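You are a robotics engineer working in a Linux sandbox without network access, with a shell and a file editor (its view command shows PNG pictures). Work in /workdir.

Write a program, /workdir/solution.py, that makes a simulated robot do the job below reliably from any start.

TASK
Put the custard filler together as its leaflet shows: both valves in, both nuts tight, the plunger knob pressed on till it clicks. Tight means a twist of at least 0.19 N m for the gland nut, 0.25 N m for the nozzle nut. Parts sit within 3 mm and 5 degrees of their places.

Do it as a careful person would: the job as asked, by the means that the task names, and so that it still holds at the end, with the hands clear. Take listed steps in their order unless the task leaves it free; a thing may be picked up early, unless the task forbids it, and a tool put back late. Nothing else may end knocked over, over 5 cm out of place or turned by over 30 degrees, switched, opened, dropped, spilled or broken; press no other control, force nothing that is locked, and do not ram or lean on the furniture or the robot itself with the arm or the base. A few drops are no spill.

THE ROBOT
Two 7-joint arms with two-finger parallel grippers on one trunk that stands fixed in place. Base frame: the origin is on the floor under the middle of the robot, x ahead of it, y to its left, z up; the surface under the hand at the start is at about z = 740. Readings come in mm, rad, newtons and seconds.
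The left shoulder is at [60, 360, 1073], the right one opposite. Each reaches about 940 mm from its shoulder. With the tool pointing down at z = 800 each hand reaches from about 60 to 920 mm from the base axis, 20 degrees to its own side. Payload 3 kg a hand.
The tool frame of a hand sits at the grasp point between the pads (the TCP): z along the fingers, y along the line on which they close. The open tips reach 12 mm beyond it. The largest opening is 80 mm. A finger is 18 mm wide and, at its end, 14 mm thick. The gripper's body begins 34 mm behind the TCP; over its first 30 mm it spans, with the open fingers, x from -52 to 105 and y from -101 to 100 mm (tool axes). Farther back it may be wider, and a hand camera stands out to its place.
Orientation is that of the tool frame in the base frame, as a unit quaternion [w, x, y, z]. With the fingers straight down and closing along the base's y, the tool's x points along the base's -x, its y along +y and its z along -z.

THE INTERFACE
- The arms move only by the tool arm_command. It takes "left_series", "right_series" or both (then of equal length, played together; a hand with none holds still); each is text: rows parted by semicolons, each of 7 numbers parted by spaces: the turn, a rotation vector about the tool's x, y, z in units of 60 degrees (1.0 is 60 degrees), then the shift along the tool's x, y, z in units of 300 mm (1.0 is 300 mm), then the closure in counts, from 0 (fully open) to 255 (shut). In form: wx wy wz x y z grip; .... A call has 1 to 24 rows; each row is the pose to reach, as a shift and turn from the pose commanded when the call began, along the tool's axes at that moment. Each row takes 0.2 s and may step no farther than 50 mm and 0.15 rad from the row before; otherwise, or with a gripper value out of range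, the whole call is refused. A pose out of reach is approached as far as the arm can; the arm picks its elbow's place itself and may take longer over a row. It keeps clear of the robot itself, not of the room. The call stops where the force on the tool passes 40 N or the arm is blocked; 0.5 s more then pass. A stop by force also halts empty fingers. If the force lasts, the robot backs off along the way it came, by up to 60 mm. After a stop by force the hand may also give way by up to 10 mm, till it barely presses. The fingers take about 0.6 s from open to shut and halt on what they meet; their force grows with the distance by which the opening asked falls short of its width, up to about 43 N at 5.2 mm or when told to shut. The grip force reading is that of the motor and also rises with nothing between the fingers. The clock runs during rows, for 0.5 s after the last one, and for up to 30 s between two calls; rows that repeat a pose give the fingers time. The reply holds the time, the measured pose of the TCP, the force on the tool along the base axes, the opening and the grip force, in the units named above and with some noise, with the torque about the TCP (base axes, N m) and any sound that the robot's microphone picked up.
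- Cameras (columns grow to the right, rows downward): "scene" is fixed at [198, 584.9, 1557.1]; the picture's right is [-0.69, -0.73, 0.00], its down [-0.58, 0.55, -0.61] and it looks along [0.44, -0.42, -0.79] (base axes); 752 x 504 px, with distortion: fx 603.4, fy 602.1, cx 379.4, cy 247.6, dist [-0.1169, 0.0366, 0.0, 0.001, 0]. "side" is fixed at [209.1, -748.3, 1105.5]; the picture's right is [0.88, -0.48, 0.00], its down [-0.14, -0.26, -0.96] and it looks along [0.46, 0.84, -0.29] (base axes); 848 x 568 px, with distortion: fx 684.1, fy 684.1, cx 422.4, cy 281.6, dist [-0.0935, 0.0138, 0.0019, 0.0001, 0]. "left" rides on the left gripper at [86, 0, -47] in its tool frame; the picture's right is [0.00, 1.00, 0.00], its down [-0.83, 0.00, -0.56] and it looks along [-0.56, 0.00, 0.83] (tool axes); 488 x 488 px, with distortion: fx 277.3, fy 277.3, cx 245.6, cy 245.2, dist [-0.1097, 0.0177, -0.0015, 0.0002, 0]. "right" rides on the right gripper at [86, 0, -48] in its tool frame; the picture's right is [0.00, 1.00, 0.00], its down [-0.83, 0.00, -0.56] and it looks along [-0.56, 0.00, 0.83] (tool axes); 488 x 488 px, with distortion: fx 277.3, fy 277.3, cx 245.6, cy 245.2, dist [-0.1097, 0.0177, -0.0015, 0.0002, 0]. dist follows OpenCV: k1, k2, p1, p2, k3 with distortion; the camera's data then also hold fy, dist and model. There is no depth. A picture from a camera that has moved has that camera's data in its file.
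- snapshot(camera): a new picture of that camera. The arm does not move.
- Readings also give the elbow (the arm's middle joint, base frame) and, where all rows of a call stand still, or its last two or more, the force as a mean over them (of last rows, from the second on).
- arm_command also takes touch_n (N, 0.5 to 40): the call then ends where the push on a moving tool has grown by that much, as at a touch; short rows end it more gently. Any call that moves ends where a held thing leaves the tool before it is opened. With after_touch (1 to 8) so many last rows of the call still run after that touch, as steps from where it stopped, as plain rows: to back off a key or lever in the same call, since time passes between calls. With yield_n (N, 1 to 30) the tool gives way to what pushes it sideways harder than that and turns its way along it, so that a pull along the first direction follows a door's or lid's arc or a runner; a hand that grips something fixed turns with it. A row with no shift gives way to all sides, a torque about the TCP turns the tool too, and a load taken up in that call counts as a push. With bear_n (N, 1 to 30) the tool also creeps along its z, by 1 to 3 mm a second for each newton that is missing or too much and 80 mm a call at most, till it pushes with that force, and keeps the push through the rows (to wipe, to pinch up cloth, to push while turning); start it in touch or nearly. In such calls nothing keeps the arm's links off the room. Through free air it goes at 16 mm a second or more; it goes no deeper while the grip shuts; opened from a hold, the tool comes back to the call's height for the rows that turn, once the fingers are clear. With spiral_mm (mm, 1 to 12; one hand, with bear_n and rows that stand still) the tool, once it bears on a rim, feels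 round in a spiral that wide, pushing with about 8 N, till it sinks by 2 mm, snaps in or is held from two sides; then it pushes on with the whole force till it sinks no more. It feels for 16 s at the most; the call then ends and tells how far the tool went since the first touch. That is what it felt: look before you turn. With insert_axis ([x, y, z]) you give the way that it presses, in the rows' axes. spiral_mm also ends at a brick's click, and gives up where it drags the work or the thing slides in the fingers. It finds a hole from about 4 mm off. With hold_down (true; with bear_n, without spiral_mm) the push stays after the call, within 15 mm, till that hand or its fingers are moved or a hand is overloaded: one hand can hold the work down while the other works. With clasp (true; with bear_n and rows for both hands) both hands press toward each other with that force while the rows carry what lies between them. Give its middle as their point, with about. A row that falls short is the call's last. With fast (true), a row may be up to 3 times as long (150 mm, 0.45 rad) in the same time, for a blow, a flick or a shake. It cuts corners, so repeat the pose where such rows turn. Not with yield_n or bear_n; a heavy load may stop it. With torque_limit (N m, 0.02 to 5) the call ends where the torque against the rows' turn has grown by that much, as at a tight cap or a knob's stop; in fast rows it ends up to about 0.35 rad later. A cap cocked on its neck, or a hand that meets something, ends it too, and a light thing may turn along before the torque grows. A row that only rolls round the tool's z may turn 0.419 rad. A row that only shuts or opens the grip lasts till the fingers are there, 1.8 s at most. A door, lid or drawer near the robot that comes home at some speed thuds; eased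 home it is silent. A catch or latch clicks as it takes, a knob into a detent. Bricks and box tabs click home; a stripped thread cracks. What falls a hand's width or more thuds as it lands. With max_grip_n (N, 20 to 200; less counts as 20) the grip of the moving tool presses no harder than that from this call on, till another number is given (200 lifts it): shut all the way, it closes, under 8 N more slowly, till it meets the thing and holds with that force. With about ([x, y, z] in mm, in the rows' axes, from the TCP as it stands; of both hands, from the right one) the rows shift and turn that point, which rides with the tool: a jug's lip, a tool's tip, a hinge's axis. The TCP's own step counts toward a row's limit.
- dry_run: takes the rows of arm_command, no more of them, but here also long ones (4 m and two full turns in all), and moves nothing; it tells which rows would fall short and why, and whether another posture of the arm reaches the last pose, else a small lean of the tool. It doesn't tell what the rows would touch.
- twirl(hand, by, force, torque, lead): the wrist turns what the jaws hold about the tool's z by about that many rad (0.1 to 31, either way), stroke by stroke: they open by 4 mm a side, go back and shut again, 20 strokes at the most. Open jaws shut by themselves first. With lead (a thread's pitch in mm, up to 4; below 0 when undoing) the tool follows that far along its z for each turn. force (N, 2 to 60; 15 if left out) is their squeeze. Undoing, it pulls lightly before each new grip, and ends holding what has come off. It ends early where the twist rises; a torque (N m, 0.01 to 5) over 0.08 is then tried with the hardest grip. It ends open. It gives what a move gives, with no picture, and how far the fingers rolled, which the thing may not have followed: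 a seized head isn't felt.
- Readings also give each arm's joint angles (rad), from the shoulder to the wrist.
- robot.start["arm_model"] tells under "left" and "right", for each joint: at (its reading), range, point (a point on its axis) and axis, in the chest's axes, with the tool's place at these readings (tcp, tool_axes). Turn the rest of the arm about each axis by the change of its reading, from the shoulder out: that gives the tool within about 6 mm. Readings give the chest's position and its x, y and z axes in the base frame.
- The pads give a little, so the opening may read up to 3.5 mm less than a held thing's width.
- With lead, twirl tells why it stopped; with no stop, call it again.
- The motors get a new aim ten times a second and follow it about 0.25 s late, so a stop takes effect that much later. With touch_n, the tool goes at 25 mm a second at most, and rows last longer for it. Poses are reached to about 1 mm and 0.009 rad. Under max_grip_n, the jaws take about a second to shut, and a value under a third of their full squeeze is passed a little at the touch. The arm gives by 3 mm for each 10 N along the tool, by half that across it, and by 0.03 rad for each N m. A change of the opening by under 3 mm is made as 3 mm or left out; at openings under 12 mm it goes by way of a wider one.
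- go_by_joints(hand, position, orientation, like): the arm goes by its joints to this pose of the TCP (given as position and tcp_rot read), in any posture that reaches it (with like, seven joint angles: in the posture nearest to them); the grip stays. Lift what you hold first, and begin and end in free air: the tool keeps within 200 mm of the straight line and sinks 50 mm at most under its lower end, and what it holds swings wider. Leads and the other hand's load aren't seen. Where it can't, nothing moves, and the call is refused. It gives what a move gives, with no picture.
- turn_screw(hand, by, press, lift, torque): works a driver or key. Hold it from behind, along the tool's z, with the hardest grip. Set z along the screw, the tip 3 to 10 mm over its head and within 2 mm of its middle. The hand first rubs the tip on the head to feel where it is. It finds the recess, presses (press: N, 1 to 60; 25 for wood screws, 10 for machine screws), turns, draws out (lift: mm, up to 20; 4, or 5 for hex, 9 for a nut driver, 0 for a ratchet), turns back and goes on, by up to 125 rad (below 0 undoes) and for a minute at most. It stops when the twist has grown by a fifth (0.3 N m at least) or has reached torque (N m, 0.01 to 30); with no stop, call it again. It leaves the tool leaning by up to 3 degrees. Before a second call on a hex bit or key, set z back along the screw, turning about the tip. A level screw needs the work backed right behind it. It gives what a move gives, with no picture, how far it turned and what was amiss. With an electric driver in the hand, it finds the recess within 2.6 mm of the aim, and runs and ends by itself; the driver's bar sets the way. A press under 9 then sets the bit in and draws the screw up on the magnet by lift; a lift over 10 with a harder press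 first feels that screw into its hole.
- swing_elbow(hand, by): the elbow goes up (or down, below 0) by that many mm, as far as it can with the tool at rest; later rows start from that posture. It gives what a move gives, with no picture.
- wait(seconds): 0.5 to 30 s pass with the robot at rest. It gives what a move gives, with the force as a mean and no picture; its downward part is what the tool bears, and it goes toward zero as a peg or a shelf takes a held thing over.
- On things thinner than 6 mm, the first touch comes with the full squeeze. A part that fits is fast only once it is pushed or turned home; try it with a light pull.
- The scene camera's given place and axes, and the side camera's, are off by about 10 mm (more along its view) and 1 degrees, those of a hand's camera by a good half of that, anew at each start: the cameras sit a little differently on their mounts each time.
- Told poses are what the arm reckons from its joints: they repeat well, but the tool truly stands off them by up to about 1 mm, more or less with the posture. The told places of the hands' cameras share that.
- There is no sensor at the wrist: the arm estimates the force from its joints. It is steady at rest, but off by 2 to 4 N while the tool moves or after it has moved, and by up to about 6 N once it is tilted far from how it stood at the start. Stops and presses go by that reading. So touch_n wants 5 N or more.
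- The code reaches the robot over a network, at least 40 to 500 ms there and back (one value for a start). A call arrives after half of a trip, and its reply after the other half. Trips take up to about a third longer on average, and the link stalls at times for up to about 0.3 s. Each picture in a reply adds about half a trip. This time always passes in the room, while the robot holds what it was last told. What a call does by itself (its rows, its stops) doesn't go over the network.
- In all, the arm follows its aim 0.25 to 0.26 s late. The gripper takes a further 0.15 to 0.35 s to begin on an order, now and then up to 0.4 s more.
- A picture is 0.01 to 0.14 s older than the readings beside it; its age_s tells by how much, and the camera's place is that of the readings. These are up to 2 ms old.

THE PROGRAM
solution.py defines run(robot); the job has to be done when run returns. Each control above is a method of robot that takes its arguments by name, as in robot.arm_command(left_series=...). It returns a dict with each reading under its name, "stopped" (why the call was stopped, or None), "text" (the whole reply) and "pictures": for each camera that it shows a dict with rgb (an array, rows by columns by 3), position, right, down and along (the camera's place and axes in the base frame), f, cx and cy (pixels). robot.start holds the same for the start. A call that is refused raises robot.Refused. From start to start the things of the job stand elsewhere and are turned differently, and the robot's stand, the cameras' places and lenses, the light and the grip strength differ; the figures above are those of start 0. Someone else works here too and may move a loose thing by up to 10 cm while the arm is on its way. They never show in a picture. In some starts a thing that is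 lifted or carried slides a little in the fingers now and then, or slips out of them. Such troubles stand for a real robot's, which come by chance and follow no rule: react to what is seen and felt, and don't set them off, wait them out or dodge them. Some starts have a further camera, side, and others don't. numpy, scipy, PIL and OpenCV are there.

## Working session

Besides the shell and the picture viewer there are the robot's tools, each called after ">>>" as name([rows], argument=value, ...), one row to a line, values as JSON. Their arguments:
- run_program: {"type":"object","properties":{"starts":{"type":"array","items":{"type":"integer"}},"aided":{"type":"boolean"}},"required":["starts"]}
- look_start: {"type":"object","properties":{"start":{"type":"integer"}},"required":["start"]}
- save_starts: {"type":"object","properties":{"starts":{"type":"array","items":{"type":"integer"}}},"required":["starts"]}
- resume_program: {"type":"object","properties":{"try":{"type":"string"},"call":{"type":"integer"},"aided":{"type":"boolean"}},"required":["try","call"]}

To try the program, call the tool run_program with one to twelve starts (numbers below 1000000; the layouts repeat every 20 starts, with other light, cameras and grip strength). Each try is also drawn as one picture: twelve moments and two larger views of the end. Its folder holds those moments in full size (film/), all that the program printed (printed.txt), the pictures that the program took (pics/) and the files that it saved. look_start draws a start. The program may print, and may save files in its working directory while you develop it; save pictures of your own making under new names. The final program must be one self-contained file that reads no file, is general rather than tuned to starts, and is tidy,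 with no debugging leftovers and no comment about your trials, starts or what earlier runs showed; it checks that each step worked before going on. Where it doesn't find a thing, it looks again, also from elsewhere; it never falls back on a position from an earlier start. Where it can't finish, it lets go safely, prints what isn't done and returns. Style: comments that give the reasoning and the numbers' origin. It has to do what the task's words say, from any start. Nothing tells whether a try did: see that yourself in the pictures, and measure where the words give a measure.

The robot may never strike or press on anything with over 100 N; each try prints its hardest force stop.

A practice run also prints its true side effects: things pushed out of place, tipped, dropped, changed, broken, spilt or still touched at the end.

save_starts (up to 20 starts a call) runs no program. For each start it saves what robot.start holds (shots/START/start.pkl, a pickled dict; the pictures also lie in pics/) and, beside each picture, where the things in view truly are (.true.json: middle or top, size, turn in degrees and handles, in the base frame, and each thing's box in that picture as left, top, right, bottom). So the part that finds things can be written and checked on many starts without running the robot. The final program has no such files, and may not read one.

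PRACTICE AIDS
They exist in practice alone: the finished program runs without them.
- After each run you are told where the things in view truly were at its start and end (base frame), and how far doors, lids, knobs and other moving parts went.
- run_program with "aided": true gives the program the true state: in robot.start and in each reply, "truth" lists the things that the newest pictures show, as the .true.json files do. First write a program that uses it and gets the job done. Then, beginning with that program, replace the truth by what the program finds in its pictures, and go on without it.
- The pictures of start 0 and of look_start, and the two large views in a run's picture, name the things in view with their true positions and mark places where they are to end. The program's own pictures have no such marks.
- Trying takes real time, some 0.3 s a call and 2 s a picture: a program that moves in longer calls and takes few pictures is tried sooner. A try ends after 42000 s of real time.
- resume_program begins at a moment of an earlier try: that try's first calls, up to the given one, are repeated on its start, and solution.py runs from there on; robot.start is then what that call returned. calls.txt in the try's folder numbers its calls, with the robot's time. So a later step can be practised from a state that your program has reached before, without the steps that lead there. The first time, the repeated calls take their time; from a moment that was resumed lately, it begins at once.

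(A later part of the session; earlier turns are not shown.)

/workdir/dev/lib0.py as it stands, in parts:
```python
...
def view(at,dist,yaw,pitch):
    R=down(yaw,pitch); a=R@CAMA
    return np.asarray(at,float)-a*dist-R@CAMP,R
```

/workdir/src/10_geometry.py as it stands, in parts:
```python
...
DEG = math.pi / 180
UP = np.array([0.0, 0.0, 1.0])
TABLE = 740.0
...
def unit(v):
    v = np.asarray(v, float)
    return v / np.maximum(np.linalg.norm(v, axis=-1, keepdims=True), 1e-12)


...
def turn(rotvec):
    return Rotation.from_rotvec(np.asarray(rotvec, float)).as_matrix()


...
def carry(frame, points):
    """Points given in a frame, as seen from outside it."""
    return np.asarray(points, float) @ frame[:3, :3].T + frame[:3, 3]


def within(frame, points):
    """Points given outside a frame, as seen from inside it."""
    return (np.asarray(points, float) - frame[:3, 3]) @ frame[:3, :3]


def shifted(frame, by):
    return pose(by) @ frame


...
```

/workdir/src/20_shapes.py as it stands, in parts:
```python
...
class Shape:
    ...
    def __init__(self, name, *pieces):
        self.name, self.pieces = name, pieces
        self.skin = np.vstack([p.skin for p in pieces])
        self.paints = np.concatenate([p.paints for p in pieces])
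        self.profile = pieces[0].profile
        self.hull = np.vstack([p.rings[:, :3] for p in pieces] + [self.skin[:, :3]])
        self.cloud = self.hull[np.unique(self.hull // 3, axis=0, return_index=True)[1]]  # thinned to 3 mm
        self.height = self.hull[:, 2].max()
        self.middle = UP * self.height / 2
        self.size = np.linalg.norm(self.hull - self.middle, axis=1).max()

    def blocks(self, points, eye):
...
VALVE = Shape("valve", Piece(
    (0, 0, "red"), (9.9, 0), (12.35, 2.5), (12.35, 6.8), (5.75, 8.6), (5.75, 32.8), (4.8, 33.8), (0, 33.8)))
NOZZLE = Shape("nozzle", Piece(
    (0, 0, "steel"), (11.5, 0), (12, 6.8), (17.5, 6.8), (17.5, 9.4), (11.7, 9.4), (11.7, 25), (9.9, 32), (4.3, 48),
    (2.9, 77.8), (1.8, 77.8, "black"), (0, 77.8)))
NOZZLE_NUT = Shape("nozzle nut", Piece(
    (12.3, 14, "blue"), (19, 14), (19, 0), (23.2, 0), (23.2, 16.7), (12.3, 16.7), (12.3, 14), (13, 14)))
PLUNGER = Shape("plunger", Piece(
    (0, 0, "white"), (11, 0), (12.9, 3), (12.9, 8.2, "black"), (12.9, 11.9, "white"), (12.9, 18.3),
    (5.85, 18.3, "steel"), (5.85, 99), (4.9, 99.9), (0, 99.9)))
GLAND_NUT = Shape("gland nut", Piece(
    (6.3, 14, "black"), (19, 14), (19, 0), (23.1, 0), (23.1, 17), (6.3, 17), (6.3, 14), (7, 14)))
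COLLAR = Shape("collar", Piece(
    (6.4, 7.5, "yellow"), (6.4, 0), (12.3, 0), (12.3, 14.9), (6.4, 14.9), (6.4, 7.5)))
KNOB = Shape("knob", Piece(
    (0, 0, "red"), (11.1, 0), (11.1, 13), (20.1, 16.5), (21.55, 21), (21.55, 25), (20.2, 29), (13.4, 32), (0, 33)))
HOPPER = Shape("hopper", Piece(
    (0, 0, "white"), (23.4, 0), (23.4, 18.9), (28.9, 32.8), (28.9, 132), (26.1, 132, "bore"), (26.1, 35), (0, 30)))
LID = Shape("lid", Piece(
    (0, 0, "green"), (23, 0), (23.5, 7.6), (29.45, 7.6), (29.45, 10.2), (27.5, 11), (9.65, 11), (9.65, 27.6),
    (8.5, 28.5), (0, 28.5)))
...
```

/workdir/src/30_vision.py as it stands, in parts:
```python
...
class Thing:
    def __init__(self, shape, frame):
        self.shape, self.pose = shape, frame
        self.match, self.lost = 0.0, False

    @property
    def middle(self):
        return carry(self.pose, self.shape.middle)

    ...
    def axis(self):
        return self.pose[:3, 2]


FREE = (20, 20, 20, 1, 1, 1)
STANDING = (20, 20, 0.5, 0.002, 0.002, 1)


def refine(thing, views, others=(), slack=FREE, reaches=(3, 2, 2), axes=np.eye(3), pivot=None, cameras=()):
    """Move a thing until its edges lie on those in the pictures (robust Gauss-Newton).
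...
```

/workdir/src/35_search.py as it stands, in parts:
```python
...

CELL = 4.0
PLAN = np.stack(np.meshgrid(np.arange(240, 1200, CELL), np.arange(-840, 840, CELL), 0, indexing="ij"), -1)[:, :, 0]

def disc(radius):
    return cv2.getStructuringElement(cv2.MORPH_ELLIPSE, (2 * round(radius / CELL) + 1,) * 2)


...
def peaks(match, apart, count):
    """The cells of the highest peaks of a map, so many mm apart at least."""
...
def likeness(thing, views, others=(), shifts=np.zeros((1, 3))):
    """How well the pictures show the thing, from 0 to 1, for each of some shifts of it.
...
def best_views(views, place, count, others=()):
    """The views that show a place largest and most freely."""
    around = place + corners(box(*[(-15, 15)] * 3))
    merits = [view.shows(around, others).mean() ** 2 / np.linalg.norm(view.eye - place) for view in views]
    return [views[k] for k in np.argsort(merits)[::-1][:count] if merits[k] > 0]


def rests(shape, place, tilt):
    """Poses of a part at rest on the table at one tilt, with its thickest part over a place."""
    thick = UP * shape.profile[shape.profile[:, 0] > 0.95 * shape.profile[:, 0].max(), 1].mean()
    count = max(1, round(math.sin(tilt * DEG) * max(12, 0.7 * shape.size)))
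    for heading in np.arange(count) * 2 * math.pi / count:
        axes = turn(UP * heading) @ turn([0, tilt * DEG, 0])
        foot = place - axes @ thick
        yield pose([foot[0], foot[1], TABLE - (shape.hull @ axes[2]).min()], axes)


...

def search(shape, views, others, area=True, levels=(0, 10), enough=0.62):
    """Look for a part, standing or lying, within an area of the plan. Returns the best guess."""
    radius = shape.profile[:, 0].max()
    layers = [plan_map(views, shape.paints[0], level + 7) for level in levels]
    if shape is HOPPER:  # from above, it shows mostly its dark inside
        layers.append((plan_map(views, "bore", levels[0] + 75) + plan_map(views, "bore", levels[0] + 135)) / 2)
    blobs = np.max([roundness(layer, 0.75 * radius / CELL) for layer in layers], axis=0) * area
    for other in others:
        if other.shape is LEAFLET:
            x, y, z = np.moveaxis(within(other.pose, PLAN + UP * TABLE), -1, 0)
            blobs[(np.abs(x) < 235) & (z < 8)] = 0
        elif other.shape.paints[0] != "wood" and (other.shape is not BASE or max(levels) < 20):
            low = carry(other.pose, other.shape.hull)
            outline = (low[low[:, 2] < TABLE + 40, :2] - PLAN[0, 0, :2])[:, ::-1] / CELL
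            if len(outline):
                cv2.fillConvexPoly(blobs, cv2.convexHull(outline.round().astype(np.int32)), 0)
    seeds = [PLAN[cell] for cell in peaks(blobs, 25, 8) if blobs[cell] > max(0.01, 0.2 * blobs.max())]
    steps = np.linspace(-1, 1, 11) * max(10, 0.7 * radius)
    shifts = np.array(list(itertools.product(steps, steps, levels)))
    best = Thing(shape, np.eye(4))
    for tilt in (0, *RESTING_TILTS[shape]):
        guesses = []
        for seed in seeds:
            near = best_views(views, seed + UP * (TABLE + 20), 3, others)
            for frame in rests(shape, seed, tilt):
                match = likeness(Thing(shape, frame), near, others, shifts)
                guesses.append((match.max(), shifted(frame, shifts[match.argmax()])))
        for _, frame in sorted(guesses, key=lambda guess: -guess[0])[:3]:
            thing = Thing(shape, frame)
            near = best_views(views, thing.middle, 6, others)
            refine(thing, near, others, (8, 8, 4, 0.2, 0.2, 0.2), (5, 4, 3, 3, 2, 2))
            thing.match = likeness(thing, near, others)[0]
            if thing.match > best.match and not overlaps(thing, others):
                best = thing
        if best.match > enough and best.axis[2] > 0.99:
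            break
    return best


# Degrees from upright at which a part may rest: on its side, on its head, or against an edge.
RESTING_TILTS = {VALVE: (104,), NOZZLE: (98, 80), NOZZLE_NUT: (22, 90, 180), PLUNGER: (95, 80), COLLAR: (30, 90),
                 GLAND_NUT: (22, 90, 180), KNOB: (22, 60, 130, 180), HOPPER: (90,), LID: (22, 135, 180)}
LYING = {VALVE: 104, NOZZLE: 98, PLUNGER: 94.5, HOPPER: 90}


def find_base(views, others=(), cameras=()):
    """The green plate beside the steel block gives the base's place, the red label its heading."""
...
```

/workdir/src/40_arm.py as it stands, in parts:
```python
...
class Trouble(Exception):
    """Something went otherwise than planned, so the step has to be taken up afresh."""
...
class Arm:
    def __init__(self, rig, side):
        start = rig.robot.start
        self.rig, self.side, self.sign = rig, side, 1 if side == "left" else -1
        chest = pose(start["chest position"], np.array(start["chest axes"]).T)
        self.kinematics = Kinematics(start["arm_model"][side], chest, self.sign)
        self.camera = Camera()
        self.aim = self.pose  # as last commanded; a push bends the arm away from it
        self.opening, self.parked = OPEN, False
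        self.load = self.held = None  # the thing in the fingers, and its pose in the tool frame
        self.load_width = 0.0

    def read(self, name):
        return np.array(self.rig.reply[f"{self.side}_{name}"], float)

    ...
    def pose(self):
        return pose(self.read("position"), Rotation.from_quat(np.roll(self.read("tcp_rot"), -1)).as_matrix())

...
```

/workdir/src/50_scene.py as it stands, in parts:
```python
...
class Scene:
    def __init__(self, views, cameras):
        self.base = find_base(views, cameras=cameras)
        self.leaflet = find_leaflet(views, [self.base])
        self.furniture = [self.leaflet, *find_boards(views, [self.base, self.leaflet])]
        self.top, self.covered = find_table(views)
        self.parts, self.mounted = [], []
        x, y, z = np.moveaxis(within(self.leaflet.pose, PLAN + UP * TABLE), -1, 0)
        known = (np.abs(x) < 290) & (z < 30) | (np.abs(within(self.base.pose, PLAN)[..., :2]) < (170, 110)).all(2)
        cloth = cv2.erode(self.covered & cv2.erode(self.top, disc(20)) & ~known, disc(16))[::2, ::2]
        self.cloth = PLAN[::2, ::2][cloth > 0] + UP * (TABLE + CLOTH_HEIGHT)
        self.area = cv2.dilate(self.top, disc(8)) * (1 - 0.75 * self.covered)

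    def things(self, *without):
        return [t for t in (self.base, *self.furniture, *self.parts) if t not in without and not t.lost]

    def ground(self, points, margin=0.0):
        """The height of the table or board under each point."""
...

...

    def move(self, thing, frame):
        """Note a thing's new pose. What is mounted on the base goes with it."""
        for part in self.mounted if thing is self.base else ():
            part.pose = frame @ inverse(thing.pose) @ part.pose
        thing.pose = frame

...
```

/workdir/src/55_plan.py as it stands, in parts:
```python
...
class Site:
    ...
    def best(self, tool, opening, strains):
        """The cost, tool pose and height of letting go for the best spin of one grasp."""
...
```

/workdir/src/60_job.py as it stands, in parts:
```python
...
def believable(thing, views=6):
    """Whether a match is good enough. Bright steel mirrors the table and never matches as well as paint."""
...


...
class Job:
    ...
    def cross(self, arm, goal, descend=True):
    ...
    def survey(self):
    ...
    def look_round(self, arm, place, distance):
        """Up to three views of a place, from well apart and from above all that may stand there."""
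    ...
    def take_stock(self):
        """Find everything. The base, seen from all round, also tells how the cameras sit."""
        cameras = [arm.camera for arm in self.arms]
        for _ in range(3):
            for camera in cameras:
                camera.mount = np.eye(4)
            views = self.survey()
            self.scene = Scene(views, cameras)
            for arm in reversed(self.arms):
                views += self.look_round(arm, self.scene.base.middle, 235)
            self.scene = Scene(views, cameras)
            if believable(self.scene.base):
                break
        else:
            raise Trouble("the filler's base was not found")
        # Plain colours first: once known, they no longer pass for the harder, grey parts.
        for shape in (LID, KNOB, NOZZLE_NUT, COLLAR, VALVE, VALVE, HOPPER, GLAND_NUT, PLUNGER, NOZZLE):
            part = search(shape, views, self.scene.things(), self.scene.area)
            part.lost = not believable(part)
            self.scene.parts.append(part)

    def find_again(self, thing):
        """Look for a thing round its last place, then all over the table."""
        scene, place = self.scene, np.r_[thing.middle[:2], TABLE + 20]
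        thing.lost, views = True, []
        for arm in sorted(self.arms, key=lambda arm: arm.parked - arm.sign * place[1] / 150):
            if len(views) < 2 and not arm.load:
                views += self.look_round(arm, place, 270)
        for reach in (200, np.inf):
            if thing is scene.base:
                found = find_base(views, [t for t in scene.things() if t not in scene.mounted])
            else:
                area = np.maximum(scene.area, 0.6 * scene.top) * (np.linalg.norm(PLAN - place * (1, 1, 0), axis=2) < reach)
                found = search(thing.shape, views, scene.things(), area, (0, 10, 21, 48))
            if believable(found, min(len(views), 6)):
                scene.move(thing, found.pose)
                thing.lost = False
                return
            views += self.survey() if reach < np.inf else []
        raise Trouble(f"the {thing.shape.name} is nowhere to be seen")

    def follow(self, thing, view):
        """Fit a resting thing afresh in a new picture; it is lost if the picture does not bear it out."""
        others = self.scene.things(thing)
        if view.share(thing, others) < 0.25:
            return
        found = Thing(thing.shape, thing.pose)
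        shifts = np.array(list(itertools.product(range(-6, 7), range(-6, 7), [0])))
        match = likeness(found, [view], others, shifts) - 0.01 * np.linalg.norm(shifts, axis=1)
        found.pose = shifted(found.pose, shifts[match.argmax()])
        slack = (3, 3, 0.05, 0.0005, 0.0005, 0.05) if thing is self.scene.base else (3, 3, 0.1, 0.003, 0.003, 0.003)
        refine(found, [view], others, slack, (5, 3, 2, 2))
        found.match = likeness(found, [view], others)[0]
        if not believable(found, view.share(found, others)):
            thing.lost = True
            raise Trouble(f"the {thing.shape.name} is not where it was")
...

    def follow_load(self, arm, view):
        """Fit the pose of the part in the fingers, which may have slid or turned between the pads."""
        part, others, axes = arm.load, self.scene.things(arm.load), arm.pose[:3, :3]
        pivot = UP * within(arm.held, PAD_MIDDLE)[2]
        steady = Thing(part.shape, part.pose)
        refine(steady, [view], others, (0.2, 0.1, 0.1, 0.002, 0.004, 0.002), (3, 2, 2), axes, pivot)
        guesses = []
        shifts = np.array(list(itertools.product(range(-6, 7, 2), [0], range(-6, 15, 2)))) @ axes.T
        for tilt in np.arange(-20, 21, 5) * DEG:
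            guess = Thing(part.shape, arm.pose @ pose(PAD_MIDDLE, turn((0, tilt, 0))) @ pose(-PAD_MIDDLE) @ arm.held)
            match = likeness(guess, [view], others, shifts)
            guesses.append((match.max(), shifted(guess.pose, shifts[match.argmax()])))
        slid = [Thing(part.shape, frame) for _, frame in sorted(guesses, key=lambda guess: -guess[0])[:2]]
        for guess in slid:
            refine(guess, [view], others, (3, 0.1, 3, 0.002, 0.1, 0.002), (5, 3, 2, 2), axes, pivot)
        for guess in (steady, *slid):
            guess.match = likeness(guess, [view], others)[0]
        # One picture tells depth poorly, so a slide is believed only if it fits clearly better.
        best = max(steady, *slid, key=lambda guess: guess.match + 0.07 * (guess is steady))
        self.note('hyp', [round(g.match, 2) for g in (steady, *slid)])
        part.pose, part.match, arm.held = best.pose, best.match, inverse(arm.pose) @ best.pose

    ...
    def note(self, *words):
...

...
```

View /workdir/pics/a.png

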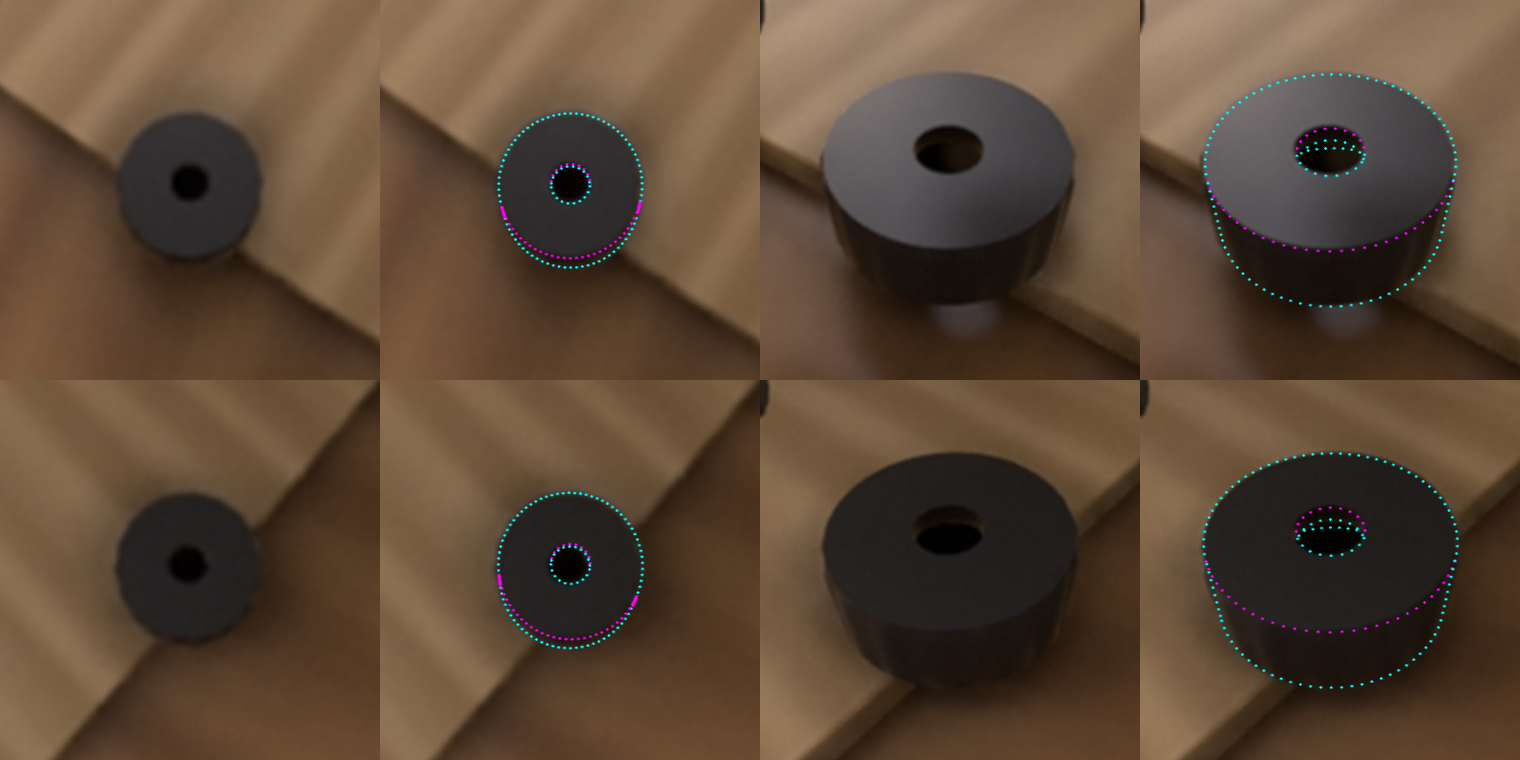

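```bash
cd /workdir && cp -r src src_025 && python - <<'E'
import re
def sub(path, old, new):
    s=open(path).read(); assert s.count(old)==1,(path,old,s.count(old)); open(path,'w').write(s.replace(old,new))
P='src/35_search.py'
sub(P,'''def rests(shape, place, tilt):
    """Poses of a part at rest on the table at one tilt, with its thickest part over a place."""
    thick = UP * shape.profile[shape.profile[:, 0] > 0.95 * shape.profile[:, 0].max(), 1].mean()
''','''def rests(shape, place, tilt):
    """Poses of a part at rest on the table at one tilt, with its thickest part over a place."""
''')
sub(P,"foot = place - axes @ thick","foot = place - axes @ shape.thickest")
sub(P,"def search(shape, views, others, area=True, levels=(0, 10), enough=0.62):","def search(shape, views, others, area, levels=(0, 10)):")
sub(P,"peaks(blobs, 25, 8) if blobs[cell] > max(0.01, 0.2 * blobs.max())]","peaks(blobs, 25, 20) if blobs[cell] > max(0.01, 0.15 * blobs.max())]")
sub(P,'''    for tilt in (0, *RESTING_TILTS[shape]):
        guesses = []
        for seed in seeds:
''','''    for batch, tilt in itertools.product((seeds[:6], seeds[6:]), (0, *RESTING_TILTS[shape])):
        # The weaker seeds are tried only if the stronger ones have led to nothing convincing.
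        if best.match > SURE and (best.axis[2] > 0.99 or tilt == 0):
            break
        guesses = []
        for seed in batch:
''')
sub(P,'''        if best.match > enough and best.axis[2] > 0.99:
            break
''','')
sub(P,'''RESTING_TILTS = {VALVE: (104,), NOZZLE: (98, 80), NOZZLE_NUT: (22, 90, 180), PLUNGER: (95, 80), COLLAR: (30, 90),
                 GLAND_NUT: (22, 90, 180), KNOB: (22, 60, 130, 180), HOPPER: (90,), LID: (22, 135, 180)}
LYING = {VALVE: 104, NOZZLE: 98, PLUNGER: 94.5, HOPPER: 90}
''','''RESTING_TILTS = {VALVE: (104,), NOZZLE: (102, 85), NOZZLE_NUT: (22, 90, 180), PLUNGER: (95, 80), COLLAR: (30, 90),
                 GLAND_NUT: (22, 90, 180), KNOB: (22, 63, 100, 140, 180), HOPPER: (90, 180), LID: (22, 139, 180)}
# The tilt of a part that lies on its side on level ground, from the slope of its outline.
LYING = {VALVE: 104, NOZZLE: 102, NOZZLE_NUT: 90, PLUNGER: 95, GLAND_NUT: 90, COLLAR: 90, KNOB: 62, HOPPER: 90, LID: 139}
''')
sub(P,'''CELL = 4.0
''','''SURE = 0.6  # a likeness that a wrong guess does not reach
CELL = 4.0
''')
sub('src/20_shapes.py','''        self.middle = UP * self.height / 2
''','''        self.middle = UP * self.height / 2
        self.thickest = UP * self.profile[self.profile[:, 0] > 0.95 * self.profile[:, 0].max(), 1].mean()
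''')
sub('src/30_vision.py','''        self.match, self.lost = 0.0, False
''','''        self.match, self.lost = 0.0, False
        self.confirmed = False  # it was thought lost, but turned up where it had been
''')
sub('src/30_vision.py','''        return self.pose[:3, 2]

''','''        return self.pose[:3, 2]

    @property
    def tilt(self):
        return math.acos(np.clip(self.axis[2], -1, 1))

''')
P='src/50_scene.py'
sub(P,'''        self.area = cv2.dilate(self.top, disc(8)) * (1 - 0.75 * self.covered)
''','''        in_reach = np.hypot(PLAN[..., 0] - 60, np.abs(PLAN[..., 1]) - 360) < 920  # of a shoulder
        self.area = cv2.dilate(self.top, disc(8)) * (1 - 0.65 * self.covered) * in_reach
''')
sub(P,'''    def move(self, thing, frame):
''','''    def find(self, shape, views, near=None, reach=np.inf):
        """The best guess for a part, anywhere or near a place. There it may also lie on the base."""
        others = self.things()
        if near is None:
            part = search(shape, views, others, self.area)
        else:
            area = self.area * (np.linalg.norm(PLAN[..., :2] - near[:2], axis=2) < reach)
            part = search(shape, views, others, area, (0, 10, 21, 48))
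        # Shadows can pull a fit a few degrees askew; on level ground the true tilt is known.
        level = np.ptp(self.ground(carry(part.pose, shape.cloud))) == 0
        for tilt in np.array([0, 180, *[LYING[shape]] * int(level)]) * DEG:
            if abs(tilt - part.tilt) < 4.5 * DEG and part.match:
                pivot, change = carry(part.pose, shape.thickest), unit(np.cross(UP, part.axis)) * (tilt - part.tilt)
                part.pose = pose(pivot, turn(change)) @ pose(-pivot) @ part.pose
                refine(part, best_views(views, part.middle, 6, others), others, (3, 3, 1, 0.0001, 0.0001, 1))
        return part

    def move(self, thing, frame):
''')
P='src/40_arm.py'
sub(P,'''        self.load_width = 0.0
''','''        self.load_width, self.misses = 0.0, 0  # misses: how often the load has landed beside its seat
''')
P='src/60_job.py'
s=open(P).read()
a=s.index('        # Plain colours first'); b=s.index('    def follow_load(')
s=s[:a]+'''        # Plain colours first: once known, they no longer pass for the harder, grey parts.
        for shape in (LID, KNOB, NOZZLE_NUT, COLLAR, VALVE, VALVE, HOPPER, GLAND_NUT, PLUNGER, NOZZLE):
            part = self.hunt(shape, views)
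            part.lost = not believable(part)
            self.scene.parts.append(part)

    def hunt(self, shape, views):
        """Search the whole table for a part. A doubtful find gets a closer look, which adds to the views."""
        seen = []
        while True:
            part = self.scene.find(shape, views, *[np.zeros(2)] * self.dropped)
            self.note("hunt", shape.name, part.middle, round(part.match, 2))
            if part.match > SURE or len(seen) == 4 or any(np.linalg.norm(part.middle - at) < 60 for at in seen):
                return part
            seen.append(part.middle)
            views += self.look_round(part.middle, 250)

    def find_again(self, thing, step=None):
        """Look for a thing round its last place, then all over the table; with a step, also in its seat."""
        scene, place = self.scene, np.r_[thing.middle[:2], TABLE + 20]
        thing.lost = True
        views = self.look_round(place, 270)
        for everywhere in (False, True):
            if everywhere:
                views += self.survey() + self.look_round(scene.base.middle, 235)
            if thing is scene.base:
                found = find_base(views, [t for t in scene.things() if t not in scene.mounted])
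            elif step and self.seated(thing, step, views, home=not step.finish):
                found = Thing(thing.shape, self.seat(step, step.rest), match=1.0)
                scene.mounted.append(thing)
            else:
                found = self.hunt(thing.shape, views) if everywhere else scene.find(thing.shape, views, place, 200)
            if believable(found, min(len(views), 6)):
                thing.lost, thing.confirmed = False, np.linalg.norm(found.middle - thing.middle) < 3
                scene.move(thing, found.pose)
                return
        raise Trouble(f"the {thing.shape.name} is nowhere to be seen")

    def seated(self, part, step, views, home=True):
        """Whether the pictures show a part at home, or at least so far in that it can be brought home."""
        others, seat = self.scene.things(part), self.seat(step, step.home)
        views = best_views(views, carry(seat, part.shape.middle), 4, others)
        found, lifts = Thing(part.shape, seat), np.outer(np.arange(30), UP)
        match = likeness(found, views, others, lifts) - 0.002 * lifts[:, 2]
        found.pose = shifted(seat, lifts[match.argmax()])
        refine(found, views, others, (0.3, 0.3, 1, 0.01, 0.01, 0.01))
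        found.match = likeness(found, views, others)[0]
        off = within(seat, found.middle) - part.shape.middle
        self.note("seated", part.shape.name, off, "tilt %.1f match %.2f" % (found.tilt / DEG, found.match), len(views))
        if home:
            near = np.linalg.norm(off) < 3 and found.tilt < 5 * DEG
        else:
            near = np.linalg.norm(off[:2]) < 4 and off[2] < step.rest - step.home + proud(step) and found.tilt < 10 * DEG
        return near and found.match > 0.25

    def follow(self, thing, view):
        """Fit a resting thing afresh in a new picture; it is lost if the picture does not bear it out.

        One picture tells little about distance, so a part is only moved across the line of sight.
        """
        others = self.scene.things(thing)
        share = view.share(thing, others)
        if share < 0.25:
            return
        shifts = np.array(list(itertools.product(*[np.arange(-21, 22, 1.5)] * 2, [0])))
        match = likeness(thing, [view], others, shifts) - 0.005 * np.linalg.norm(shifts, axis=1)
        shift, slack = shifts[match.argmax()], (3, 3, 0.05, 0.0005, 0.0005, 0.05)
        if thing is not self.scene.base:
            sight = unit(thing.middle - view.eye)
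            shift, slack = shift - sight * (shift @ sight), (0.15, 0.15, 0.15, 0.001, 0.001, 0.003)
        found = Thing(thing.shape, shifted(thing.pose, shift))
        refine(found, [view], others, slack, (4, 3, 2, 2))
        # Bare wood gives a likeness of 0; glare can bring a true one down to 0.3.
        if np.linalg.norm(shift) < 5 and likeness(found, [view], others)[0] > 0.24 * share / (share + 0.3):
            self.scene.move(thing, found.pose)
        elif not thing.confirmed:
            thing.lost = True
            raise Trouble(f"the {thing.shape.name} is not where it was")

'''+s[b:]
open(P,'w').write(s)
E
sed -n 60,75p runs/025_start200/log.txt | cut -c1-10 >/dev/null; grep -n -B8 -A6 "fall short" runs/025_start200/log.txt | cut -c1-260
```

```text
18- 188.2   follow #24 base moved [-0.1  0.3 -0. ] share 0.59 match 0.60 err [0.2 0.3 1.5] tilt 0.1/0
19- 208.3   bear 2.3:4/1 2.3:8/3 2.3:12/4 2.2:17/6 2.4:21/7 2.4:23/8 2.4:25/7 2.4:30/10 2.3:2/2
20- 208.3    pressed -1.6 []
21- 210.5 PICK valve call 142 right lean 58 cost 13.8 at [407.9 196.1 750.7] tilt 103 tool [-174.   -45.2   -0. ] grip [-10.7   0.   29.8]
22- 220.8   follow #25 valve moved [-0.8 -0.5  0. ] share 1.00 match 0.65 err [-1.  -0.4  0.7] tilt 103.2/104
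23- 225.7   follow #26 valve moved [-0.1 -0.2  0. ] share 1.00 match 0.62 err [-1.  -0.6  0.8] tilt 103.3/104
24- 233.0   gripped width 10.8 force 29.1
25- 233.0 INSERT  call 155
26: 241.2 >>> Trying again: right hand would fall short: row 2, 3, 4, 5, 6, 7, 8, 9, 10, 11, 12, 13, 14, 15, 16, 17, 18, 19, 20, 21, 22 (row 2: joint 7 at its end (1 is at the shoulder); short by 3.0 mm and 0.105 r
27- 241.2 INSERT  call 160
28- 251.0   follow #27 base moved [0. 0. 0.] share 0.20 match 0.27 err [0.2 0.3 1.5] tilt 0.1/0
29- 251.0    hyp [np.float64(0.6), np.float64(0.62), np.float64(0.62)]
30- 251.0   load #27 moved [-0.1 -0.  -0. ] turn 0.1 match 0.60 err [-0.4 -2.3  0.5] tilt 0.2/1
31- 256.0   follow #28 base moved [-0.5 -1.4 -0. ] share 0.57 match 0.50 err [-0.4 -1.   1.5] tilt 0.1/0
32- 256.0    hyp [np.float64(0.55), np.float64(0.6), np.float64(0.6)]
```

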